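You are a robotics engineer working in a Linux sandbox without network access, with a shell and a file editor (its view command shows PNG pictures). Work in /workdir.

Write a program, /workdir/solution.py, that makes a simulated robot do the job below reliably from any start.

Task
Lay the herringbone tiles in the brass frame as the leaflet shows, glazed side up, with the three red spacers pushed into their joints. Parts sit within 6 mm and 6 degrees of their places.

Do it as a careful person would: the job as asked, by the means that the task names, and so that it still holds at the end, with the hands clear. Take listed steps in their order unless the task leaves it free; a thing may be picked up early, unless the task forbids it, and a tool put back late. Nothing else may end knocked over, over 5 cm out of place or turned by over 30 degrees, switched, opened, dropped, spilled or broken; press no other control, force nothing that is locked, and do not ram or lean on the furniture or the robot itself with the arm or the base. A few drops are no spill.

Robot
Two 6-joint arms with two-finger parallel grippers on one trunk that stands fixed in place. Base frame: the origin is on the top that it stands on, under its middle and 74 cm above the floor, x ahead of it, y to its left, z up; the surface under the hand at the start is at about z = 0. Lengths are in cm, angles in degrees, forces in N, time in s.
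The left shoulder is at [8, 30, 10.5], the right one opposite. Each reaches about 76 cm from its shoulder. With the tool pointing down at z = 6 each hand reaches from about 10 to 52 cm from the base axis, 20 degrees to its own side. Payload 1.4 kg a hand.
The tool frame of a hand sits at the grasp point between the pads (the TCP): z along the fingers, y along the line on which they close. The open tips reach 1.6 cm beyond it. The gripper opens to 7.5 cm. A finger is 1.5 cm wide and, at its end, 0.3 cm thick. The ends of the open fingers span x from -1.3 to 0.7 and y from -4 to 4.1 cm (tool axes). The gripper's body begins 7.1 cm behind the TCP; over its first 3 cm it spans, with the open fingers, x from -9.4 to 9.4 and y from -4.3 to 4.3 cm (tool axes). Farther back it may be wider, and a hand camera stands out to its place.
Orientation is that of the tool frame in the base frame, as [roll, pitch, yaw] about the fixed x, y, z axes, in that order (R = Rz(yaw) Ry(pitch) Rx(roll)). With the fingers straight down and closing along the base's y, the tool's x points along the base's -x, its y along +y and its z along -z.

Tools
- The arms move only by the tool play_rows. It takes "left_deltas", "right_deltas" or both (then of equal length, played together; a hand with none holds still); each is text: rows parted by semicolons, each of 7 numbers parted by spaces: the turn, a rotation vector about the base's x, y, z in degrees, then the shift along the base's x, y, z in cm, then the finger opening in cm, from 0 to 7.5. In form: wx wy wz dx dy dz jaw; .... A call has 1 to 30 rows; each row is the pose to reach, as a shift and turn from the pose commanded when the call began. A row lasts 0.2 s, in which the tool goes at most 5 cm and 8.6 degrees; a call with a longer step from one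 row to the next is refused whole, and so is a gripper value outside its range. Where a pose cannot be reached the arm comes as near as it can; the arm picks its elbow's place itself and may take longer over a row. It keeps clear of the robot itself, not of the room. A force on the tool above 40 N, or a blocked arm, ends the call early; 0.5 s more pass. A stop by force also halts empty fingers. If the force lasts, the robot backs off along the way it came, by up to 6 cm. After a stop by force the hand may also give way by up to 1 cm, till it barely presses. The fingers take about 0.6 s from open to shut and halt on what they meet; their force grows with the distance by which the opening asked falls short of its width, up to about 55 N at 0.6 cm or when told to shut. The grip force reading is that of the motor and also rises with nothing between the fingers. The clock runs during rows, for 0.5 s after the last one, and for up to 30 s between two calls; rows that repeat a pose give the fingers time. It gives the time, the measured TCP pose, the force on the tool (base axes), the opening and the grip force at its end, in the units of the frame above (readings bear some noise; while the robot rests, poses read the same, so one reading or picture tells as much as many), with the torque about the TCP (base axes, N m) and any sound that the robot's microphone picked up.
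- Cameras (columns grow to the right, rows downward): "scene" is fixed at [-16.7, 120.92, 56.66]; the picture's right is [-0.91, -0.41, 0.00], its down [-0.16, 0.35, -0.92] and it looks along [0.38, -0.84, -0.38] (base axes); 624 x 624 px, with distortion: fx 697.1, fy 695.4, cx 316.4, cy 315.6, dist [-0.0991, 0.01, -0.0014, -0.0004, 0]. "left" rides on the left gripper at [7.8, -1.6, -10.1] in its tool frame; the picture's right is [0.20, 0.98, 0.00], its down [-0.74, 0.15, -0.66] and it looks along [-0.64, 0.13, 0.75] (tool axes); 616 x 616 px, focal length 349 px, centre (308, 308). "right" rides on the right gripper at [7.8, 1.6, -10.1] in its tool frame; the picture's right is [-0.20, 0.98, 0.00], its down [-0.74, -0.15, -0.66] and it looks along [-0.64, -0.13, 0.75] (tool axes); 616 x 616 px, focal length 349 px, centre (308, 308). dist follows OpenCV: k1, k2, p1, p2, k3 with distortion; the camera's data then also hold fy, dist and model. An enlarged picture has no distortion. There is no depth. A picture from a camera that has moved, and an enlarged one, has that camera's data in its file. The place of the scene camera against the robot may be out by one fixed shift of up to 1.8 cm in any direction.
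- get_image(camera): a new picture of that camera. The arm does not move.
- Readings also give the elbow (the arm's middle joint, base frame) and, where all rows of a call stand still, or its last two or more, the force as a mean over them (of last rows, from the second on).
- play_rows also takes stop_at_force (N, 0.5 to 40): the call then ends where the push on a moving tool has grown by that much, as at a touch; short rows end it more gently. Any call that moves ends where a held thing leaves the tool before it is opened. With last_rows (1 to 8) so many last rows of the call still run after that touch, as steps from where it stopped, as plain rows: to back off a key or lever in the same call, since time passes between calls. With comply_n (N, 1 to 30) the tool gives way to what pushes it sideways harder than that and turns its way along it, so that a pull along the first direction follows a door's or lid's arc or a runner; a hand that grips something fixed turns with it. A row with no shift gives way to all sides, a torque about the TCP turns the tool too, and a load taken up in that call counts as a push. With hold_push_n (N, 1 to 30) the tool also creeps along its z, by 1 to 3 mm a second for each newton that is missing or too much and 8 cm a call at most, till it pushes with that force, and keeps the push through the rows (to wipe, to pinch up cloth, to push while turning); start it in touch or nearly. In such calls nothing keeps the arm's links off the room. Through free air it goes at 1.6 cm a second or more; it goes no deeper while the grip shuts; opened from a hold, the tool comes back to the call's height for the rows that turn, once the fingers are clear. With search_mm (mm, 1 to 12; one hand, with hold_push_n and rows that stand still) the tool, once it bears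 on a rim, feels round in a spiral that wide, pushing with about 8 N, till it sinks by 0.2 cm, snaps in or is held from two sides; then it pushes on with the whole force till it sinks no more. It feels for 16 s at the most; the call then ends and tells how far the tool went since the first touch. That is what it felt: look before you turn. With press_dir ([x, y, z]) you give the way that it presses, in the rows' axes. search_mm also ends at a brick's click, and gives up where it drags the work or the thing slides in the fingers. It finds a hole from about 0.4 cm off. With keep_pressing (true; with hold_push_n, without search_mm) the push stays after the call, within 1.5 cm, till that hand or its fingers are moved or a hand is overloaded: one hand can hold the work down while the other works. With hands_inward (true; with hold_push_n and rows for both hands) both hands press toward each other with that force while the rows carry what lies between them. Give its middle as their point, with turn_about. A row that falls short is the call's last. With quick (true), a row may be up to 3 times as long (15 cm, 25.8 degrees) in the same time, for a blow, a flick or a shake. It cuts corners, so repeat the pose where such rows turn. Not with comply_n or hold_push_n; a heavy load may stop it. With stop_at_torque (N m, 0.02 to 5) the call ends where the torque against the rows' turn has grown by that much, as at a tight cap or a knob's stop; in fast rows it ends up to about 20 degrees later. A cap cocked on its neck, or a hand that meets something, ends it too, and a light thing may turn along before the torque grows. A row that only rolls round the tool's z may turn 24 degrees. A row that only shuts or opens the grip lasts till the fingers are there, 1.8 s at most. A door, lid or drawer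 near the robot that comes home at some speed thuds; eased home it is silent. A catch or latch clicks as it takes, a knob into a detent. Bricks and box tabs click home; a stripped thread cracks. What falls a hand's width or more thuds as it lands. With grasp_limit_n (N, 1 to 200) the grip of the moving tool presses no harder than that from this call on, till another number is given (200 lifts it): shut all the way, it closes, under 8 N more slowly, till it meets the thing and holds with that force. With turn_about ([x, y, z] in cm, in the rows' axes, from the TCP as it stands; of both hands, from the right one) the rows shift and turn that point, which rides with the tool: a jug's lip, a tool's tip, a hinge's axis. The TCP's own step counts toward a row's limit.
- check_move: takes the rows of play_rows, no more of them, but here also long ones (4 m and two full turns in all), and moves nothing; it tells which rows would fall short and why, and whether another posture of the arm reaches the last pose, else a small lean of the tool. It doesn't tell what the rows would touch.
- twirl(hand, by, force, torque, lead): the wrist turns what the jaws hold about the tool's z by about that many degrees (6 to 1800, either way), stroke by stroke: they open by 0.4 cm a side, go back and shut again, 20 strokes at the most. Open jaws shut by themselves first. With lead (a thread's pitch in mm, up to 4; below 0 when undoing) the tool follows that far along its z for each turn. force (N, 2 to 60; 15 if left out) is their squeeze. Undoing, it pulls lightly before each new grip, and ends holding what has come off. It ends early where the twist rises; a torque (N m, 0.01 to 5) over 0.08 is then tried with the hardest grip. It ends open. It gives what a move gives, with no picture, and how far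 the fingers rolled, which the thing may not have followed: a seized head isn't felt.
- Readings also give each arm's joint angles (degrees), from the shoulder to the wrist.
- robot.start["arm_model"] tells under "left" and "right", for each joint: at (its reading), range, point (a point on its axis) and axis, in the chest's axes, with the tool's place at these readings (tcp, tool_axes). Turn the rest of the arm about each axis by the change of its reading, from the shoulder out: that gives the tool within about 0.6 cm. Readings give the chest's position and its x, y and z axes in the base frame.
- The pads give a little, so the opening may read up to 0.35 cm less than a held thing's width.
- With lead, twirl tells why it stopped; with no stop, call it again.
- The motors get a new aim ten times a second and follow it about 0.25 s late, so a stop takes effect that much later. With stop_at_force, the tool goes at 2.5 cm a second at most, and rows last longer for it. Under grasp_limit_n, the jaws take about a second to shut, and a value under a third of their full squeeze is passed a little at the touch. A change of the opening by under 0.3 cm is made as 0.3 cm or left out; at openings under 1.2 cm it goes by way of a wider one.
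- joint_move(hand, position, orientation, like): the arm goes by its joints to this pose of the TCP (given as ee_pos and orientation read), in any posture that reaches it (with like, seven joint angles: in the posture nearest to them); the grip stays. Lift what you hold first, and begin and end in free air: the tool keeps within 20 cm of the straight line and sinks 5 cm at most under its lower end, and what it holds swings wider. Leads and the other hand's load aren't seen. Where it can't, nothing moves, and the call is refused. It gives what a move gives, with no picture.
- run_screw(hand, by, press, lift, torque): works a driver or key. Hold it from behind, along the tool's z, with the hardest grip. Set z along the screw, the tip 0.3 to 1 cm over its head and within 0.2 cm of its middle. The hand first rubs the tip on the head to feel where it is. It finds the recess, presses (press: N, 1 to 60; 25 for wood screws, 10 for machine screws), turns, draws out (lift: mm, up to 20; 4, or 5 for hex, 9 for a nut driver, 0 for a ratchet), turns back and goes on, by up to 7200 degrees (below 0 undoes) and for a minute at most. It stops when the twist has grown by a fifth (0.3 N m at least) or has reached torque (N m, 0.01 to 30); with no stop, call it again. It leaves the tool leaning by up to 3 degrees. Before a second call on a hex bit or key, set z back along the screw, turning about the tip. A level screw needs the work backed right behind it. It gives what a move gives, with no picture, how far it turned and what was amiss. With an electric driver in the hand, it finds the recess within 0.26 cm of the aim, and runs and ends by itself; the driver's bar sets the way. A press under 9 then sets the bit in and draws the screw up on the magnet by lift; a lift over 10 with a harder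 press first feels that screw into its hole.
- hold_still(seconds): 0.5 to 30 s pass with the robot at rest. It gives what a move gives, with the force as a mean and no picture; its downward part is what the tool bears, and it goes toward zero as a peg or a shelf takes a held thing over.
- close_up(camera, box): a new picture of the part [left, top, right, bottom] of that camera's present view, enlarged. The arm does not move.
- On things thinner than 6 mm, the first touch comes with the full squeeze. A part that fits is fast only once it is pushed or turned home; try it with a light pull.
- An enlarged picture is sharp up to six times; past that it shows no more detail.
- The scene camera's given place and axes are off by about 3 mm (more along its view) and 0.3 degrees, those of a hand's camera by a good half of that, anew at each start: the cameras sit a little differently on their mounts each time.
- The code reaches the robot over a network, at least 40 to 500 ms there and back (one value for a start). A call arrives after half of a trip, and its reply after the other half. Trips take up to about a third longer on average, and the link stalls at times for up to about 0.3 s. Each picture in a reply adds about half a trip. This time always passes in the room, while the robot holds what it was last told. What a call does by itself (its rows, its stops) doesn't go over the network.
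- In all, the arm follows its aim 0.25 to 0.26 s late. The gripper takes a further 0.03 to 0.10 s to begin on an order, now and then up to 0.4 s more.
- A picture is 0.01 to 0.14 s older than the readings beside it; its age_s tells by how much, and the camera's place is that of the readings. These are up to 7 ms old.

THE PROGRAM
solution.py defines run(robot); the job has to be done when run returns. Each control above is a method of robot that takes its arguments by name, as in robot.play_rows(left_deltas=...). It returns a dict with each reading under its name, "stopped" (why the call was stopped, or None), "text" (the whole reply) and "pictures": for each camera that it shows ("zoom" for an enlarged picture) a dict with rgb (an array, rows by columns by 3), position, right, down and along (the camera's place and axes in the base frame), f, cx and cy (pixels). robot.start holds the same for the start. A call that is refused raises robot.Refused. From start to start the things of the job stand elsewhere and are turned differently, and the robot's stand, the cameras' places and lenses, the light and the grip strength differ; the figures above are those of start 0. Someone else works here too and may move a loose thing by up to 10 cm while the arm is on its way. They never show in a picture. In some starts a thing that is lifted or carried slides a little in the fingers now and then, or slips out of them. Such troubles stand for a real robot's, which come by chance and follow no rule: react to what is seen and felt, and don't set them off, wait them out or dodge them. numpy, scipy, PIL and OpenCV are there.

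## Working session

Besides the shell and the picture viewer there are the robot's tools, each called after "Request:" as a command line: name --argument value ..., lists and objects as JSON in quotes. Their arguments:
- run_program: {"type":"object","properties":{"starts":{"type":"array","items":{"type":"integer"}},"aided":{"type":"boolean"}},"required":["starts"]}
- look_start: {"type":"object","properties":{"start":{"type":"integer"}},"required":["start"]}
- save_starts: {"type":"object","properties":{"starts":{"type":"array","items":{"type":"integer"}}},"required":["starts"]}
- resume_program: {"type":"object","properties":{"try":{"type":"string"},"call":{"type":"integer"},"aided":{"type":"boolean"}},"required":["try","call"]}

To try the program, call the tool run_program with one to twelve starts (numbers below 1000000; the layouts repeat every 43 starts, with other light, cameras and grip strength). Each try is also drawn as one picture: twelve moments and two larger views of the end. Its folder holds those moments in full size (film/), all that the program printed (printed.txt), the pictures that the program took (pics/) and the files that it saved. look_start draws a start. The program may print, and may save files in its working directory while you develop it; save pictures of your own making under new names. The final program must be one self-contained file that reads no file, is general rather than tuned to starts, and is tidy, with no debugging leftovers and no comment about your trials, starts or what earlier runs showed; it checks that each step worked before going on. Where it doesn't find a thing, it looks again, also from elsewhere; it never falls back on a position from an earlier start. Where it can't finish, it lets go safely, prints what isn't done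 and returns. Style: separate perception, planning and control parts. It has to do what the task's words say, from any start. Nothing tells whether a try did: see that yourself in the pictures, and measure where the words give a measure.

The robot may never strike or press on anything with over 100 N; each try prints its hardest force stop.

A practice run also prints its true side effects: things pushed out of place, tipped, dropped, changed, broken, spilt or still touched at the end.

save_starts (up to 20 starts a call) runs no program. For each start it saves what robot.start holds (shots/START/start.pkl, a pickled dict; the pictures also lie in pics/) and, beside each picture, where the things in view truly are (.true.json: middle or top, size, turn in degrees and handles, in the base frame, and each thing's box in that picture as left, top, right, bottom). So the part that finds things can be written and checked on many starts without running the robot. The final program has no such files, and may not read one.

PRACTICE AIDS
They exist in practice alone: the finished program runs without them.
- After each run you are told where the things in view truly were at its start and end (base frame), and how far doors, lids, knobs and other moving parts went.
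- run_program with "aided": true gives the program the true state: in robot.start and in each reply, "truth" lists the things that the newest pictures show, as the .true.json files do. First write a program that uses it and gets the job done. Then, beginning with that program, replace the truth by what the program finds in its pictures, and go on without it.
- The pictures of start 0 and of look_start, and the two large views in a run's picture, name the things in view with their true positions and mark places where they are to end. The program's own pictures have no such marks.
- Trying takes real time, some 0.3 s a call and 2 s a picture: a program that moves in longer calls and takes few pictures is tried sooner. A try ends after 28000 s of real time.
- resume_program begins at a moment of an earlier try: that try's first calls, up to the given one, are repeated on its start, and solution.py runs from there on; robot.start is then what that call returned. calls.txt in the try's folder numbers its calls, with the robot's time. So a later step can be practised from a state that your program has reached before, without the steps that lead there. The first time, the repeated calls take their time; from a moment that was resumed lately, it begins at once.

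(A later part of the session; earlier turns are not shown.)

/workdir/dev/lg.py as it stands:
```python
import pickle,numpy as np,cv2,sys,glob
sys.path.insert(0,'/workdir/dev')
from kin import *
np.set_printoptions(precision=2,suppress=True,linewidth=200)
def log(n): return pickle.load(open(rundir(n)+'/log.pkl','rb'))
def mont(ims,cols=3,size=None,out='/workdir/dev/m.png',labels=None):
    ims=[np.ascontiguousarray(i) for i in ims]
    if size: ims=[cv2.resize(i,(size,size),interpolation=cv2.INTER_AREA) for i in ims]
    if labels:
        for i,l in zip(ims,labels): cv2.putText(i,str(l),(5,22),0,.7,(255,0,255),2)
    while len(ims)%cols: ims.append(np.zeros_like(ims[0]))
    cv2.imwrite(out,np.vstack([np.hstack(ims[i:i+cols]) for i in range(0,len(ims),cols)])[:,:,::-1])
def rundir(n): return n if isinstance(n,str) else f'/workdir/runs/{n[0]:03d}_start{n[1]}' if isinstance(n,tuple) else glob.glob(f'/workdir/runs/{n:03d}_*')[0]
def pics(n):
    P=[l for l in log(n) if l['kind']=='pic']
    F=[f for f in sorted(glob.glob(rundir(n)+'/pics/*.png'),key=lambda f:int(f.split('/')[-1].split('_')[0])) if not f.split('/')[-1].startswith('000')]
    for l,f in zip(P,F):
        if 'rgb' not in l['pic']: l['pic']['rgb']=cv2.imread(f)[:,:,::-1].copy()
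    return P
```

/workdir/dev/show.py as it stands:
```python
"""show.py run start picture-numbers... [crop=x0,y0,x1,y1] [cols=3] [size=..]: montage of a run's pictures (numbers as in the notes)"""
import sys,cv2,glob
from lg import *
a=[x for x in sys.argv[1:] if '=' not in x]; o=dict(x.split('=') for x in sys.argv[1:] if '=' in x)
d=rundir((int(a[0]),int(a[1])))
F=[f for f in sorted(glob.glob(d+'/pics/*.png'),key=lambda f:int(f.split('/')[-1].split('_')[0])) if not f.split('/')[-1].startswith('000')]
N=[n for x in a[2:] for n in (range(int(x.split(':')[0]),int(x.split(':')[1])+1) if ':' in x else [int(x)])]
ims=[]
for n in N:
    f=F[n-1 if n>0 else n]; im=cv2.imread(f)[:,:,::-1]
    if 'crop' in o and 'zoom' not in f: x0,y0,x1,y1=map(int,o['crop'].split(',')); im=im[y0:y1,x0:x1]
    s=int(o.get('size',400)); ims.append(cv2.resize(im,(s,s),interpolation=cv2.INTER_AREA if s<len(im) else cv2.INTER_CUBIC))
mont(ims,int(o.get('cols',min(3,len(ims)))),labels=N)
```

Request:
run_program --starts '[0,1,2,5,6,7]' --aided true

```text
start 0: the program ran to its end; ended at 981 s after 890 calls; force stops 0; side effects: none; picture: runs/017_start0/film.png
truly, at the start (base frame, cm): long teal tile middle [62.9, 27.7, 0.6], turned 134.0 degrees; long teal tile middle [32.5, 39.9, 0.6], turned 6.0 degrees; long teal tile middle [19.0, 40.9, 0.6], turned -16.0 degrees; square teal tile middle [35.4, 49.1, 0.6], turned 7.0 degrees; square teal tile middle [27.5, 53.5, 0.6], turned -87.0 degrees; long white tile middle [26.3, -7.1, 0.6], turned -23.0 degrees; long white tile middle [23.7, -18.0, 0.6], turned -175.0 degrees; long white tile middle [41.7, -32.7, 0.6], turned -104.0 degrees; square white tile middle [36.9, -7.8, 0.6], turned 178.0 degrees; square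 white tile middle [36.2, -21.6, 0.6], turned -72.0 degrees; red tile spacer middle [38.5, 33.7, 1.4], turned 172.0 degrees; red tile spacer middle [32.6, 14.7, 2.7], turned -2.0 degrees; red tile spacer middle [42.0, -5.4, 1.2], turned 22.0 degrees; leaflet middle [58.8, -1.5, 13.3], turned -88.0 degrees; thinset carton middle [62.0, 56.0, 7.0], turned -82.0 degrees
truly, at the end (base frame, cm): long teal tile middle [22.2, 14.9, 1.8], turned 90.0 degrees; long teal tile middle [32.7, 4.9, 1.8], turned -91.0 degrees; long teal tile middle [27.6, 10.0, 1.8], turned -88.0 degrees; square teal tile middle [37.7, 17.7, 1.8], turned -1.0 degrees; square teal tile middle [37.7, 2.4, 1.8], turned -90.0 degrees; long white tile middle [35.3, 12.6, 1.8], turned 0.0 degrees; long white tile middle [25.0, 2.3, 1.8], turned -180.0 degrees; long white tile middle [29.9, 17.7, 1.8], turned -178.0 degrees; square white tile middle [37.7, 7.4, 1.8], turned -180.0 degrees; square white tile middle [22.6, 7.4, 1.8], turned -91.0 degrees; red tile spacer middle [25.2, 4.8, 3.0], turned 1.0 degrees; red tile spacer middle [35.1, 15.2, 3.0], turned -1.0 degrees; red tile spacer middle [30.2, 10.0, 3.0], turned -90.0 degrees
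Done: the ten tiles are laid and the three spacers are in their joints.
calls 890 pictures 285 cpu 105 setbacks 0 nudges 10

start 1: the program ran to its end; ended at 984 s after 775 calls; force stops 0; side effects: none; picture: runs/017_start1/film.png
truly, at the start (base frame, cm): long teal tile middle [13.6, 47.5, 0.6], turned 154.0 degrees; long teal tile middle [15.7, 63.0, 0.6], turned -94.0 degrees; long teal tile middle [25.1, 59.2, 0.6], turned 77.0 degrees; square teal tile middle [24.1, 45.1, 0.6], turned 177.0 degrees; square teal tile middle [42.3, 48.5, 0.6], turned -153.0 degrees; long white tile middle [13.7, 10.1, 0.6], turned 117.0 degrees; long white tile middle [19.1, -7.6, 0.6], turned -158.0 degrees; long white tile middle [15.1, -19.1, 0.6], turned -165.0 degrees; square white tile middle [58.0, -7.6, 0.6], turned -108.0 degrees; red tile spacer middle [31.7, 37.5, 2.7], turned -55.0 degrees; red tile spacer middle [20.7, 49.3, 1.4], turned -20.0 degrees; red tile spacer middle [57.7, 47.6, 1.2], turned -17.0 degrees; leaflet middle [59.6, 22.1, 13.3], turned -87.0 degrees
truly, at the end (base frame, cm): long teal tile middle [37.7, 19.9, 1.8], turned 90.0 degrees; long teal tile middle [32.4, 24.9, 1.8], turned -90.0 degrees; long teal tile middle [27.4, 30.1, 1.8], turned 89.0 degrees; square teal tile middle [42.6, 17.3, 1.8], turned 0.0 degrees; square teal tile middle [42.7, 32.6, 1.8], turned 180.0 degrees; long white tile middle [40.2, 27.5, 1.8], turned 180.0 degrees; long white tile middle [35.1, 32.7, 1.8], turned 0.0 degrees; long white tile middle [29.8, 17.3, 1.8], turned 0.0 degrees; square white tile middle [42.6, 22.5, 1.8], turned 0.0 degrees; square white tile middle [27.4, 22.3, 1.8], turned 176.0 degrees; red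 tile spacer middle [40.2, 30.1, 3.0], turned 0.0 degrees; red tile spacer middle [34.9, 24.9, 3.0], turned -90.0 degrees; red tile spacer middle [57.7, 47.6, 1.2], turned -17.0 degrees
Not done: the spacer at row 3, column 3. Last trouble: there is no way to take the spacer.
calls 775 pictures 268 cpu 125 setbacks 46 nudges 1

start 2: the program ran to its end; ended at 984 s after 698 calls; force stops 0; side effects: none; picture: runs/017_start2/film.png
truly, at the start (base frame, cm): long teal tile middle [24.3, 42.1, 0.6], turned 7.0 degrees; long teal tile middle [14.5, 52.3, 0.6], turned 7.0 degrees; long teal tile middle [25.7, 75.3, 0.6], turned -28.0 degrees; square teal tile middle [31.6, 54.4, 0.6], turned 27.0 degrees; square teal tile middle [40.0, 48.4, 0.6], turned 94.0 degrees; long white tile middle [40.8, 6.6, 0.6], turned 163.0 degrees; long white tile middle [8.1, 13.2, 0.6], turned -158.0 degrees; long white tile middle [17.5, -10.9, 0.6], turned -145.0 degrees; square white tile middle [46.5, -7.9, 0.6], turned -42.0 degrees; square white tile middle [38.7, -4.6, 0.6], turned 168.0 degrees; red tile spacer middle [13.2, 53.9, 2.5], turned -122.0 degrees; red tile spacer middle [41.8, 20.6, 2.7], turned 115.0 degrees; red tile spacer middle [27.1, 22.1, 2.7], turned -9.0 degrees; leaflet middle [63.0, 11.6, 13.3], turned -94.0 degrees
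truly, at the end (base frame, cm): long teal tile middle [37.6, 19.9, 1.8], turned 90.0 degrees; long teal tile middle [32.5, 25.1, 1.8], turned 92.0 degrees; long teal tile middle [27.4, 30.2, 1.8], turned -90.0 degrees; square teal tile middle [42.6, 17.3, 1.8], turned 0.0 degrees; square teal tile middle [42.6, 32.6, 1.8], turned -90.0 degrees; long white tile middle [35.0, 32.6, 1.8], turned 180.0 degrees; long white tile middle [30.0, 17.4, 1.8], turned 1.0 degrees; long white tile middle [40.1, 27.5, 1.8], turned 179.0 degrees; square white tile middle [27.5, 22.4, 1.8], turned -89.0 degrees; square white tile middle [42.7, 22.3, 1.8], turned 90.0 degrees; red tile spacer middle [30.1, 19.9, 3.0], turned 0.0 degrees; red tile spacer middle [40.1, 30.0, 3.0], turned 0.0 degrees; red tile spacer middle [35.0, 25.0, 3.0], turned -88.0 degrees
Done: the ten tiles are laid and the three spacers are in their joints.
calls 698 pictures 208 cpu 83 setbacks 2 nudges 3

start 5: the program ran to its end; ended at 971 s after 678 calls; force stops 0; side effects: none; picture: runs/017_start5/film.png
truly, at the start (base frame, cm): long teal tile middle [27.8, 31.5, 0.6], turned 71.0 degrees; long teal tile middle [11.8, 45.5, 0.6], turned 171.0 degrees; long teal tile middle [32.5, 47.2, 0.6], turned 58.0 degrees; square teal tile middle [38.2, 21.2, 0.6], turned -107.0 degrees; square teal tile middle [39.6, 33.7, 0.6], turned 51.0 degrees; long white tile middle [15.7, 2.4, 0.6], turned -97.0 degrees; long white tile middle [27.6, -36.3, 0.6], turned 84.0 degrees; long white tile middle [45.0, -36.5, 0.6], turned 76.0 degrees; square white tile middle [37.8, -12.1, 0.6], turned -56.0 degrees; red tile spacer middle [16.6, 46.3, 2.5], turned 29.0 degrees; red tile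 spacer middle [53.1, 28.6, 1.4], turned -153.0 degrees; red tile spacer middle [43.7, 6.0, 2.7], turned 165.0 degrees; leaflet middle [63.5, -6.8, 13.3], turned -91.0 degrees; thinset carton middle [67.0, 51.0, 7.0], turned -82.0 degrees
truly, at the end (base frame, cm): long teal tile middle [37.6, -0.2, 1.8], turned 90.0 degrees; long teal tile middle [27.5, 10.1, 1.8], turned 91.0 degrees; long teal tile middle [32.5, 5.0, 1.8], turned -89.0 degrees; square teal tile middle [42.6, -2.7, 1.8], turned 180.0 degrees; square teal tile middle [42.7, 12.7, 1.8], turned 1.0 degrees; long white tile middle [40.1, 7.5, 1.8], turned 0.0 degrees; long white tile middle [30.1, -2.7, 1.8], turned -1.0 degrees; long white tile middle [35.0, 12.6, 1.8], turned 1.0 degrees; square white tile middle [42.8, 2.5, 1.8], turned 90.0 degrees; square white tile middle [27.4, 2.5, 1.8], turned -90.0 degrees; red tile spacer middle [35.0, 4.9, 3.0], turned -89.0 degrees; red tile spacer middle [30.0, -0.1, 3.0], turned -2.0 degrees; red tile spacer middle [40.2, 10.1, 3.0], turned -2.0 degrees
Done: the ten tiles are laid and the three spacers are in their joints.
calls 678 pictures 190 cpu 72 setbacks 0 nudges 2

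start 6: the program ran to its end; ended at 764 s after 645 calls; force stops 0; side effects: none; picture: runs/017_start6/film.png
truly, at the start (base frame, cm): long teal tile middle [34.9, 16.4, 0.6], turned -138.0 degrees; long teal tile middle [44.2, 28.2, 0.6], turned 3.0 degrees; long teal tile middle [15.0, 16.8, 0.6], turned 67.0 degrees; square teal tile middle [31.0, 31.0, 0.6], turned -37.0 degrees; long white tile middle [33.9, -36.0, 0.6], turned -51.0 degrees; long white tile middle [15.9, -17.8, 0.6], turned -82.0 degrees; long white tile middle [29.8, -47.3, 0.6], turned 160.0 degrees; square white tile middle [21.0, -34.0, 0.6], turned 52.0 degrees; square white tile middle [45.5, -33.0, 0.6], turned -42.0 degrees; red tile spacer middle [27.0, 0.2, 1.4], turned -158.0 degrees; red tile spacer middle [54.6, 7.4, 1.2], turned 94.0 degrees; red tile spacer middle [43.3, 6.4, 1.2], turned 165.0 degrees; leaflet middle [63.8, -27.9, 13.3], turned -86.0 degrees; thinset carton middle [67.0, 31.0, 7.0], turned -82.0 degrees
truly, at the end (base frame, cm): long teal tile middle [37.7, -20.3, 1.8], turned -90.0 degrees; long teal tile middle [32.4, -14.9, 1.8], turned -89.0 degrees; long teal tile middle [27.3, -10.0, 1.8], turned 91.0 degrees; square teal tile middle [42.6, -22.5, 1.8], turned 180.0 degrees; square teal tile middle [42.8, -7.4, 1.8], turned -179.0 degrees; long white tile middle [40.3, -12.5, 1.8], turned -1.0 degrees; long white tile middle [30.1, -22.7, 1.8], turned -180.0 degrees; long white tile middle [35.0, -7.4, 1.8], turned -180.0 degrees; square white tile middle [27.3, -17.6, 1.8], turned 91.0 degrees; square white tile middle [42.8, -17.5, 1.8], turned 0.0 degrees; red tile spacer middle [40.1, -9.9, 3.0], turned -1.0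 degrees; red tile spacer middle [29.9, -20.1, 3.0], turned 3.0 degrees; red tile spacer middle [35.1, -15.2, 3.0], turned -91.0 degrees; toe kick clip middle [5.1, 70.0, 1.2], turned -90.0 degrees
Done: the ten tiles are laid and the three spacers are in their joints.
calls 645 pictures 189 cpu 80 setbacks 1 nudges 2

start 7: the program ran to its end; ended at 397 s after 268 calls; force stops 0; side effects: none; picture: runs/017_start7/film.png
truly, at the start (base frame, cm): long teal tile middle [39.2, 4.4, 0.6], turned 43.0 degrees; long teal tile middle [28.2, 6.0, 0.6], turned -89.0 degrees; long teal tile middle [12.8, 11.8, 0.6], turned -157.0 degrees; square teal tile middle [66.4, -2.8, 0.6], turned -144.0 degrees; square teal tile middle [19.8, 23.6, 0.6], turned 125.0 degrees; long white tile middle [36.7, -45.8, 0.6], turned -134.0 degrees; long white tile middle [31.2, -62.0, 0.6], turned 71.0 degrees; long white tile middle [13.4, -59.5, 0.6], turned 110.0 degrees; square white tile middle [23.6, -44.3, 0.6], turned 73.0 degrees; square white tile middle [40.4, -57.5, 0.6], turned -17.0 degrees; red tile spacer middle [65.8, -0.9, 2.5], turned -19.0 degrees; red tile spacer middle [24.2, -2.5, 1.4], turned -163.0 degrees; red tile spacer middle [29.9, 9.4, 2.5], turned -65.0 degrees; leaflet middle [58.8, -41.0, 13.3], turned -98.0 degrees; thinset carton middle [67.0, 21.0, 7.0], turned -82.0 degrees; toe kick clip middle [14.6, 59.9, 1.2], turned -84.0 degrees
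truly, at the end (base frame, cm): long teal tile middle [39.2, 4.4, 0.6], turned 43.0 degrees; long teal tile middle [12.8, 11.8, 0.6], turned -157.0 degrees; square teal tile middle [66.4, -2.8, 0.6], turned -144.0 degrees; long white tile middle [36.7, -45.8, 0.6], turned -134.0 degrees; long white tile middle [31.2, -62.0, 0.6], turned 71.0 degrees; long white tile middle [13.4, -59.5, 0.6], turned 110.0 degrees; square white tile middle [42.6, -27.6, 1.8], turned 1.0 degrees; square white tile middle [40.4, -57.5, 0.6], turned -17.0 degrees; red tile spacer middle [24.9, -43.1, 1.2], turned -103.0 degrees
Not done: the teal tile at row 0.5, column 3.5; the white tile at row 1.0, column 1.5; the teal tile at row 1.5, column 3.0; the white tile at row 2.0, column 0.5; the teal tile at row 2.5, column 2.0; the white tile at row 3.0, column 3.5; the teal tile at row 3.5, column 1.0; the white tile at row 3.5, column 2.5; the spacer at row 1, column 1; the spacer at row 2, column 2; the spacer at row 3, column 3. Last trouble: there is no way to take the square teal tile.
calls 268 pictures 101 cpu 46 setbacks 46 nudges 0
```

```bash
cd /workdir/dev; export OMP_NUM_THREADS=1; python score.py 17 | cut -c1-170 | grep -v "no way to take"; grep -E "plan|STAGED|FETCH|SETB" ../runs/017_start7/notes.txt | cut -c1-150 | head -14; grep -E "plan spacer|STAGED|FETCH|SETB" ../runs/017_start1/notes.txt | cut -c1-150 | head -8; python show.py 17 7 -3 size=600; cp m.png m1.png; python show.py 17 1 -3 -2 size=600; python -c "
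import cv2,numpy as np; cv2.imwrite('m.png',np.hstack([cv2.imread('m1.png'),cv2.imread('m.png')]))"
```

```text
017_start0 t=981 calls 890 pics 285 nudges 10 staged 2 fetch 0 search 0 pecks 3
    OK   tiles 10 (max 0.25 cm 2.0 deg) spacers 3 (max 0.32 cm 1.0 deg tilt 0 z [3. 3. 3.])
017_start1 t=984 calls 775 pics 268 nudges 1 staged 2 fetch 0 search 1 pecks 4
    FAIL tiles 10 (max 0.16 cm 4.0 deg) spacers 2 (max 7.07 cm 0.0 deg tilt 0 z [3. 3. 3.])
      [159 p49] the spacer doesn't show where it was
      [218 p61] the left arm stopped (stopped in row 4 (left hand): the held thing left the tool; the commanded pose is now the measured one)
      ... 46 in all
017_start2 t=984 calls 698 pics 208 nudges 3 staged 3 fetch 2 search 0 pecks 3
    OK   tiles 10 (max 0.16 cm 2.0 deg) spacers 3 (max 0.20 cm 2.0 deg tilt 0 z [3. 3. 3.])
      [444 p132] the long teal tile doesn't show where it was
      [456 p136] the long teal tile doesn't show where it was
017_start5 t=970 calls 678 pics 190 nudges 2 staged 2 fetch 0 search 0 pecks 3
    OK   tiles 10 (max 0.21 cm 1.0 deg) spacers 3 (max 0.10 cm 2.0 deg tilt 0 z [3. 3. 3.])
017_start6 t=764 calls 645 pics 189 nudges 2 staged 3 fetch 0 search 1 pecks 3
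    OK   tiles 10 (max 0.25 cm 1.0 deg) spacers 3 (max 0.22 cm 3.0 deg tilt 0 z [3. 3. 3.])
      [630 p179] the long teal tile doesn't show where it was
017_start7 t=397 calls 268 pics 101 nudges 0 staged 2 fetch 0 search 1 pecks 0
    FAIL tiles 2 (max 34.54 cm 47.0 deg) spacers 0 (max 23.57 cm 17.0 deg tilt 30 z [1.4 1.2 1.2])
      ... 46 in all
[44 p21] plan square teal tile [19.51 23.59  1.11] 0 left 0.0 6.4 0.04 False [14.   -2.    1.15] 4.0
[58 p23] STAGED square teal tile [14.13 -2.01  1.1 ] 0.0
[63 p24] plan square teal tile [14.03 -2.04  1.1 ] 0 right 0.0 6.4 0.03 True [ 42.83 -17.32   3.01] 0.0
[107 p33] plan square white tile [ 23.88 -44.46   1.11] 0 right 0.0 6.4 0.03 True [ 42.85 -27.55   3.  ] 0.0
[140 p43] SETBACK there is no way to take the spacer
[143 p45] SETBACK there is no way to take the spacer
[146 p47] SETBACK there is no way to take the spacer
[149 p49] SETBACK there is no way to take the spacer
[153 p51] SETBACK there is no way to take the spacer
[159 p54] SETBACK there is no way to take the spacer
[162 p56] plan spacer [65.76 -0.61  1.99] 2 right 56 3.4 2.12 False [ 26.   -44.     0.95] 8.2
[179 p60] STAGED spacer [ 25.51 -43.4    0.7 ] 30.43
[181 p61] SETBACK there is no way to take the square teal tile
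[183 p62] SETBACK there is no way to take the square teal tile
[48 p24] plan spacer [31.45 38.32  2.  ] 1 left 0 3.4 0.02 False [24.    4.    0.85] 4.0
[69 p28] STAGED spacer [23.33  4.58  0.72] 30.97
[159 p49] SETBACK the spacer doesn't show where it was
[218 p61] SETBACK the left arm stopped (stopped in row 4 (left hand): the held thing left the tool; the commanded pose is now the measured one)
[428 p108] STAGED square white tile [15.87 -1.99  1.1 ] 0.01
[465 p117] plan spacer [23.32  4.51  0.87] 31 left 0 3.4 0.05 True [39.83 31.07  2.29] 0.1
[546 p146] plan spacer [19.77 49.97  0.94] 3 left 0 3.4 0.03 True [34.66 25.9   2.3 ] 0.0
[619 p166] SETBACK there is no way to take the spacer
```

View /workdir/dev/m.png

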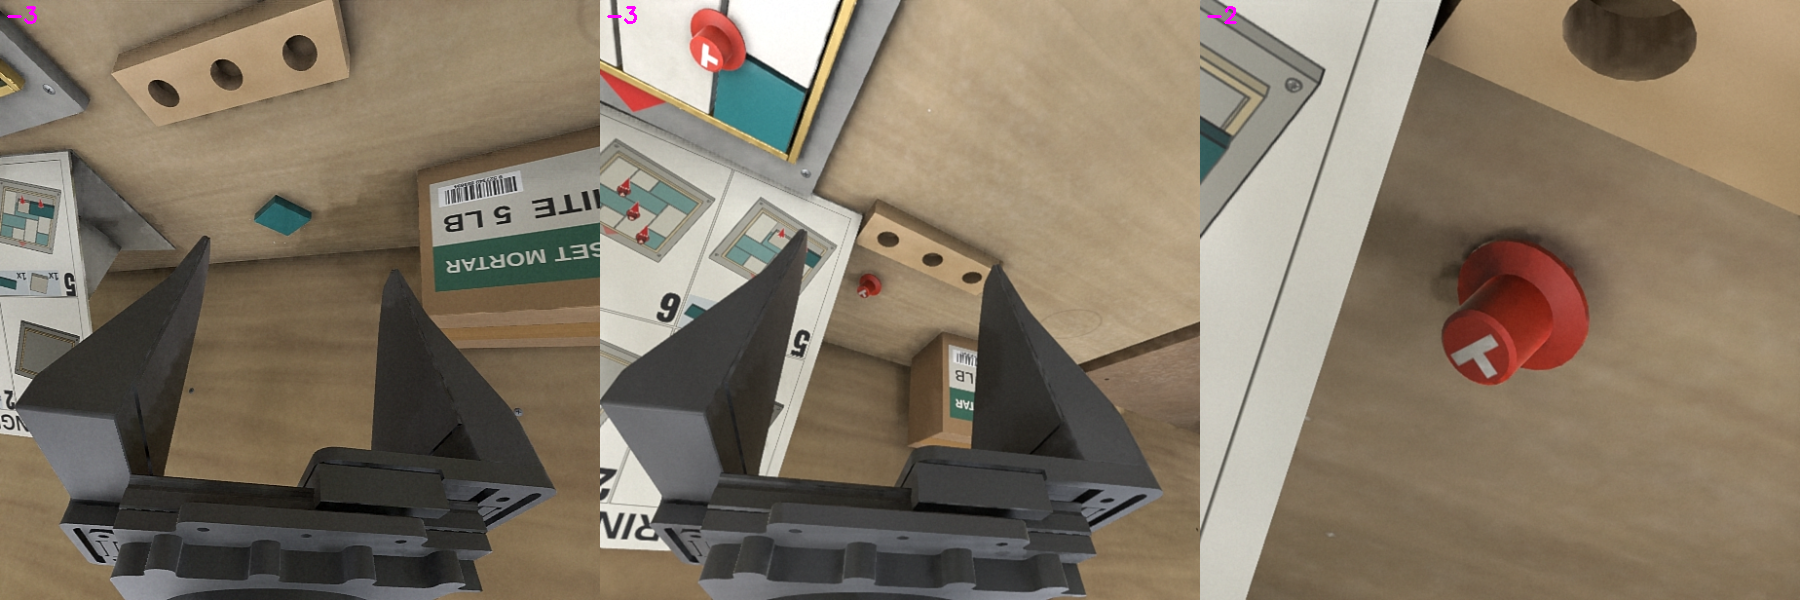

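```bash
cd /workdir; wc -l src/*.py
```

```text
    42 src/p0_head.py
   299 src/p1_geometry.py
   550 src/p2_pictures.py
   239 src/p3_shapes.py
    85 src/p4_belief.py
   402 src/p5_world.py
   151 src/p6_clearance.py
   379 src/p7_transfers.py
   194 src/p8_control.py
   257 src/p9_hands.py
   331 src/pa_job.py
  2929 total
```

```bash
cd /workdir; cat src/p0_head.py src/p1_geometry.py
```

```text
"""Lays the herringbone panel with a two-armed robot.

Parts: geometry and the robot's model, perception, planning, control, and the job itself.
Lengths are in cm and angles in degrees, in the robot's base frame unless stated otherwise.
"""
import itertools
from collections import Counter, namedtuple
from contextlib import suppress
from copy import copy
from functools import cached_property, lru_cache

import cv2
import numpy as np
from scipy.ndimage import map_coordinates
from scipy.optimize import least_squares, linprog
from scipy.spatial.transform import Rotation

# ======================================================================================
# The things of the job
# ======================================================================================

TILE_WIDTH, TILE_LENGTH, TILE_THICK, JOINT = 4.8, 9.9, 1.1, 0.3
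PITCH = TILE_WIDTH + JOINT
BOARD_HALF, BOARD_TOP = 12.83, 1.3
RIM_INNER, RIM_OUTER, RIM_TOP = 10.35, 10.9, 2.18
LAID_TOP = BOARD_TOP + TILE_THICK
ARROW = np.array([11.6, 0.0, BOARD_TOP])

# The leaflet's pattern in the order of its steps. The frame's x points to the red arrow;
# rows count from the arrow's side and columns from the left, in cells.
Slot = namedtuple("Slot", "step colour long row column yaw")
SLOTS = [
    Slot(2, "teal", False, 0.5, 0.5, 0), Slot(2, "white", False, 0.5, 2.5, 0),
    Slot(2, "teal", False, 0.5, 3.5, 0), Slot(2, "white", True, 1.0, 1.5, 0),
    Slot(3, "teal", True, 1.5, 3.0, 90), Slot(3, "white", True, 2.0, 0.5, 0),
    Slot(4, "teal", True, 2.5, 2.0, 90), Slot(4, "white", True, 3.0, 3.5, 0),
    Slot(5, "teal", True, 3.5, 1.0, 90), Slot(5, "white", False, 3.5, 2.5, 0),
]
# The joints that take a spacer; yaw is the way in which the stem of its T points.
Junction = namedtuple("Junction", "row column yaw")
JUNCTIONS = [Junction(1, 1, 90), Junction(2, 2, 0), Junction(3, 3, 90)]

# ======================================================================================
# Geometry
# ======================================================================================

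UP = np.array([0.0, 0.0, 1.0])
DOWN = np.diag([-1.0, 1.0, -1.0])


def rotation(vector):
    """The rotation matrix of a rotation vector in degrees."""
    return Rotation.from_rotvec(np.radians(vector)).as_matrix()


def rotation_vector(matrix):
    return np.degrees(Rotation.from_matrix(matrix).as_rotvec())


def about_x(angle):
    return rotation(np.multiply.outer(angle, [1.0, 0.0, 0.0]))


def about_y(angle):
    return rotation(np.multiply.outer(angle, [0.0, 1.0, 0.0]))


def about_z(angle):
    return rotation(np.multiply.outer(angle, UP))


def unit(vector):
    return vector / np.maximum(np.linalg.norm(vector, axis=-1, keepdims=True), 1e-9)


def norm(vector):
    return np.linalg.norm(vector, axis=-1)


def wrap(angle, period=360.0):
    return (angle + period / 2) % period - period / 2


def heading(vector):
    return np.degrees(np.arctan2(vector[..., 1], vector[..., 0]))


def angle_between(a, b):
    return np.degrees(np.arccos(np.clip((unit(a) * unit(b)).sum(-1), -1, 1)))


def grid(*axes):
    """All combinations of the given values, one to a row."""
    return np.stack(np.meshgrid(*axes, indexing="ij"), -1).reshape(-1, len(axes)).astype(float)


class Pose:
    """A rigid placement, or an array of them: position p and rotation R."""

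    def __init__(self, p=(0.0, 0.0, 0.0), R=np.eye(3)):
        self.p, self.R = np.array(p, float), np.array(R, float)
        if self.p.shape[:-1] != self.R.shape[:-2]:
            shape = np.broadcast_shapes(self.p.shape[:-1], self.R.shape[:-2])
            self.p = np.broadcast_to(self.p, shape + (3,))
            self.R = np.broadcast_to(self.R, shape + (3, 3))

    def __matmul__(self, other):
        return Pose(self.p + (self.R @ other.p[..., None])[..., 0], self.R @ other.R)

    def __getitem__(self, index):
        return Pose(self.p[index], self.R[index])

    def __len__(self):
        return len(self.p)

    @staticmethod
    def stack(poses):
        return Pose([pose.p for pose in poses], [pose.R for pose in poses])

    @property
    def inverse(self):
        back = np.swapaxes(self.R, -1, -2)
        return Pose(-(back @ self.p[..., None])[..., 0], back)

    @property
    def yaw(self):
        return heading(self.R[..., :, 0])

    @property
    def tilt(self):
        return np.degrees(np.arccos(np.clip(self.R[..., 2, 2], -1, 1)))

    def apply(self, points):
        """Points of this frame in the outer one; an array of poses gives a set for each."""
        points = np.asarray(points, float)
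        if self.p.ndim == 1:
            return points @ self.R.T + self.p
        return points @ np.swapaxes(self.R, -1, -2) + self.p[..., None, :]

    def local(self, points):
        return (np.asarray(points, float) - self.p) @ self.R

    def shifted(self, shift):
        return Pose(self.p + shift, self.R)

    def raised(self, height):
        return self.shifted(UP * height)

    def nudged(self, step):
        """Shifted by step[:3] and turned about its own origin by step[3:], in the outer axes."""
        return Pose(self.p + step[:3], rotation(step[3:]) @ self.R)

    def step_to(self, other):
        return np.r_[other.p - self.p, rotation_vector(other.R @ self.R.T)]


def flat_pose(x, y, z, yaw):
    return Pose(np.stack(np.broadcast_arrays(x, y, z), -1), about_z(yaw))


def cell_pose(row, column, z, yaw):
    """A place of the pattern, in the frame's axes."""
    return flat_pose((2 - row) * PITCH, (2 - column) * PITCH, z, yaw)


class Box:
    def __init__(self, pose, half):
        self.pose, self.half = pose, np.array(half, float)

    @property
    def corners(self):
        return self.pose.apply(grid([-1, 1], [-1, 1], [-1, 1]) * self.half)

    def distance(self, points):
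        """Signed distance of points from the box."""
        over = np.abs(self.pose.local(points)) - self.half
        return norm(np.maximum(over, 0)) + np.minimum(over.max(-1), 0)

    def crossing(self, eye, points):
        """The share of the way from the eye to each point at which the box is met, or infinity."""
        start = self.pose.local(eye)
        ray = self.pose.local(points) - start
        ray = np.where(np.abs(ray) < 1e-9, 1e-9, ray)
        a, b = (-self.half - start) / ray, (self.half - start) / ray
        enter, leave = np.minimum(a, b).max(-1), np.maximum(a, b).min(-1)
        return np.where((enter < leave) & (leave > 0), enter, np.inf)

    def hides(self, eye, points):
        """Which points lie behind the box as seen from the eye."""
        return self.crossing(eye, points) < 1


def heights(boxes, places):
    """How high the table, with some low boxes on it, is at each place."""
    below, tallest = places * [1, 1, 0], 6.0
    shares = [box.crossing(below + UP * tallest, below) for box in boxes]
    return tallest * (1 - np.min(shares + [np.ones(below.shape[:-1])], 0))


# ======================================================================================
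# The robot's model
# ======================================================================================

SIGN = {"left": 1, "right": -1}
JOINT_LOW = np.array([-148.0, -88.0, 24.0, -88.0, 2.0, -118.0])
JOINT_HIGH = np.array([112.0, 118.0, 175.0, 88.0, 178.0, 118.0])
UPPER_ARM, FOREARM, FOREARM_RISE, WRIST_LINK = 26.4, 24.5, 6.0, 7.4
WRIST_TO_TCP = np.array([4.4, 0.0, 16.625])
TIP = 1.6
WIDE_OPEN = 7.5
# Cross-sections of a finger in the tool's axes: z, least x, greatest x, thickness.
FINGER = np.array([(TIP, -0.45, 0.65, 0.25), (0.0, -1.4, 0.7, 0.55), (-2.0, -3.2, 0.75, 1.25),
                   (-4.0, -7.0, 0.85, 2.15), (-6.6, -9.2, 0.9, 2.25)])


def shoulder(side):
    return np.array([6.0, 30.0 * SIGN[side], 10.5])


def arm_frames(side, q):
    """The frames of turret, upper arm, forearm, wrist link, wrist and tool at joint angles q."""
    s, q = -SIGN[side], np.asarray(q, float)
    turret = Pose(shoulder(side), about_z(s * q[..., 0]))
    upper = turret @ Pose([2.0, 0, 0], about_y(q[..., 1]))
    fore = upper @ Pose([0, 0, UPPER_ARM], about_y(q[..., 2] - 90))
    link = fore @ Pose([FOREARM, 0, FOREARM_RISE], about_y(q[..., 3]))
    wrist = link @ Pose([WRIST_LINK, 0, 0], about_z(s * (90 - q[..., 4])) @ about_x(s * q[..., 5]))
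    tool = wrist @ Pose(R=about_y(90.0)) @ Pose(WRIST_TO_TCP)
    return turret, upper, fore, link, wrist, tool


def tool_pose(side, q):
    return arm_frames(side, q)[-1]


def joint_angles(side, pose):
    """The joint angles that give a tool pose; out of reach they lie beyond the joints' ends."""
    s = -SIGN[side]
    wrist = pose.p - pose.R @ WRIST_TO_TCP - shoulder(side)
    azimuth = heading(wrist)
    axes = about_z(-azimuth) @ pose.R
    y, z = axes[..., 1], axes[..., 2]
    pitch = np.arctan2(z[..., 0], z[..., 2]) % (2 * np.pi) - np.pi / 2
    swing = np.arcsin(np.clip(z[..., 1], -1, 1))
    sin, cos = np.sin(pitch), np.cos(pitch)
    roll = np.arctan2(sin * y[..., 0] + cos * y[..., 2],
                      np.cos(swing) * y[..., 1] - np.sin(swing) * (cos * y[..., 0] - sin * y[..., 2]))
    out = norm(wrist[..., :2]) - 2.0 - WRIST_LINK * cos
    high = wrist[..., 2] + WRIST_LINK * sin
    span, fore = np.hypot(out, high), np.hypot(FOREARM, FOREARM_RISE)
    inner = np.arccos(np.clip((UPPER_ARM ** 2 + fore ** 2 - span ** 2) / (2 * UPPER_ARM * fore), -1, 1))
    lift = np.arccos(np.clip((UPPER_ARM ** 2 + span ** 2 - fore ** 2) / (2 * UPPER_ARM * span), -1, 1))
    q2 = np.degrees(np.arctan2(out, high) - lift)
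    q3 = 180 - np.degrees(inner - np.arctan2(FOREARM_RISE, FOREARM))
    return np.stack([s * azimuth, q2, q3, np.degrees(pitch) - q2 - q3 + 90,
                     90 - s * np.degrees(swing), s * np.degrees(roll)], -1)


def joint_margin(q):
    """How far the joints are from their ends; negative where a pose is out of reach."""
    return np.minimum(q - JOINT_LOW, JOINT_HIGH - q).min(-1)


def hand_turn(yaw, lean=0.0):
    """Fingers down, the camera looking towards yaw; a positive lean points the fingers that way."""
    return about_z(yaw) @ about_y(-np.asarray(lean, float)) @ DOWN


def polar_pose(side, azimuth, radius, z, yaw, lean):
    """A tool pose about the arm's own axis; angles count outwards, the yaw from the azimuth."""
    s = SIGN[side]
    return Pose(shoulder(side) * [1, 1, 0] + about_z(s * azimuth) @ [radius, 0, z],
                hand_turn(s * (azimuth + yaw), lean))


def nominal_mount(side):
    """The hand camera's pose in the tool's axes, as built."""
    s = SIGN[side]
    along, right = unit(np.array([-0.643, 0.133 * s, 0.754])), np.array([0.203 * s, 0.979, 0.0])
    down = unit(np.cross(along, right))
    return Pose([7.8, -1.62 * s, -10.07], np.stack([np.cross(down, along), down, along], 1))


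def gripper_hulls(gap):
    """Corner points of convex pieces that make up the gripper, in the tool's axes."""
    hulls = []
    for s in (1, -1):
        rings = [grid([x0, x1], [s * gap / 2, s * (gap / 2 + thick)], [z]) for z, x0, x1, thick in FINGER]
        hulls += [np.vstack(pair) for pair in zip(rings, rings[1:])]
    return hulls + [grid([-9.4, 1.0], [-3.9, 3.9], [-6.5, -8.3]), grid([-8, -1], [-3.2, 3.2], [-8, -14])]


def arm_balls(side, q):
    """Centres and radii of balls that cover an arm from its turret to the gripper's motor."""
    turret, upper, fore, link, wrist, _ = arm_frames(side, q)
    parts = [(turret, [[0, 0, -6], [1, 0, -1]], 6.1),
             (upper, np.linspace([0, 0, 4], [0, 0, UPPER_ARM], 6), 4.2),
             (fore, np.linspace([4, 0, FOREARM_RISE], [FOREARM, 0, FOREARM_RISE], 6), 3.8),
             (link, [[3.5, 0, 3], [WRIST_LINK, 0, 6]], 4.2),
             (wrist, [[0, 0, 0], [3.5, 0, 0], [7, 0, 0]], 3.5)]
    centres = np.concatenate([frame.apply(points) for frame, points, _ in parts], axis=-2)
    return centres, np.concatenate([np.full(len(points), radius) for _, points, radius in parts])


class Calibration:
    """How an arm's true tool pose follows from the readings of its joints.

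    The values are the joints' offsets, the sag of three joints under the hand's weight,
    a misplacement of the hand on the wrist and one of the arm's foot.
    """
    SPREAD = np.r_[1.5, 1.5, 1.5, 3.0, 3.0, 3.5, [1.2] * 3, [0.3] * 3, [0.5] * 3, [0.15] * 3]

    def __init__(self, side, values=None):
        self.side = side
        self.values = np.zeros(len(self.SPREAD)) if values is None else values

    def bend(self, q):
        upper = np.radians(q[..., 1])
        fore = np.radians(q[..., 1] + q[..., 2] - 90 - 14)
        hand = np.radians(q[..., 1] + q[..., 2] + q[..., 3] - 90)
        lever4 = 14 * np.cos(hand)
        lever3 = lever4 + 25 * np.cos(fore)
        levers = np.stack([lever3 + UPPER_ARM * np.sin(upper), lever3, lever4], -1) / 30
        bend = np.broadcast_to(self.values[:6], q.shape).copy()
        bend[..., 1:4] += self.values[6:9] * levers
        return bend

    def true_pose(self, q):
        pose = tool_pose(self.side, q + self.bend(q)) @ Pose().nudged(self.values[9:15])
        return pose.shifted(self.values[15:])

    def angles_for(self, pose):
        q = joint_angles(self.side, pose.shifted(-self.values[15:]) @ Pose().nudged(self.values[9:15]).inverse)
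        return q - self.bend(q - self.bend(q))

    def jacobian(self, q):
        pose = self.true_pose(q)
        return np.stack([pose.step_to(Calibration(self.side, self.values + step).true_pose(q)) / 0.01
                         for step in np.eye(len(self.values)) * 0.01], 1)
```

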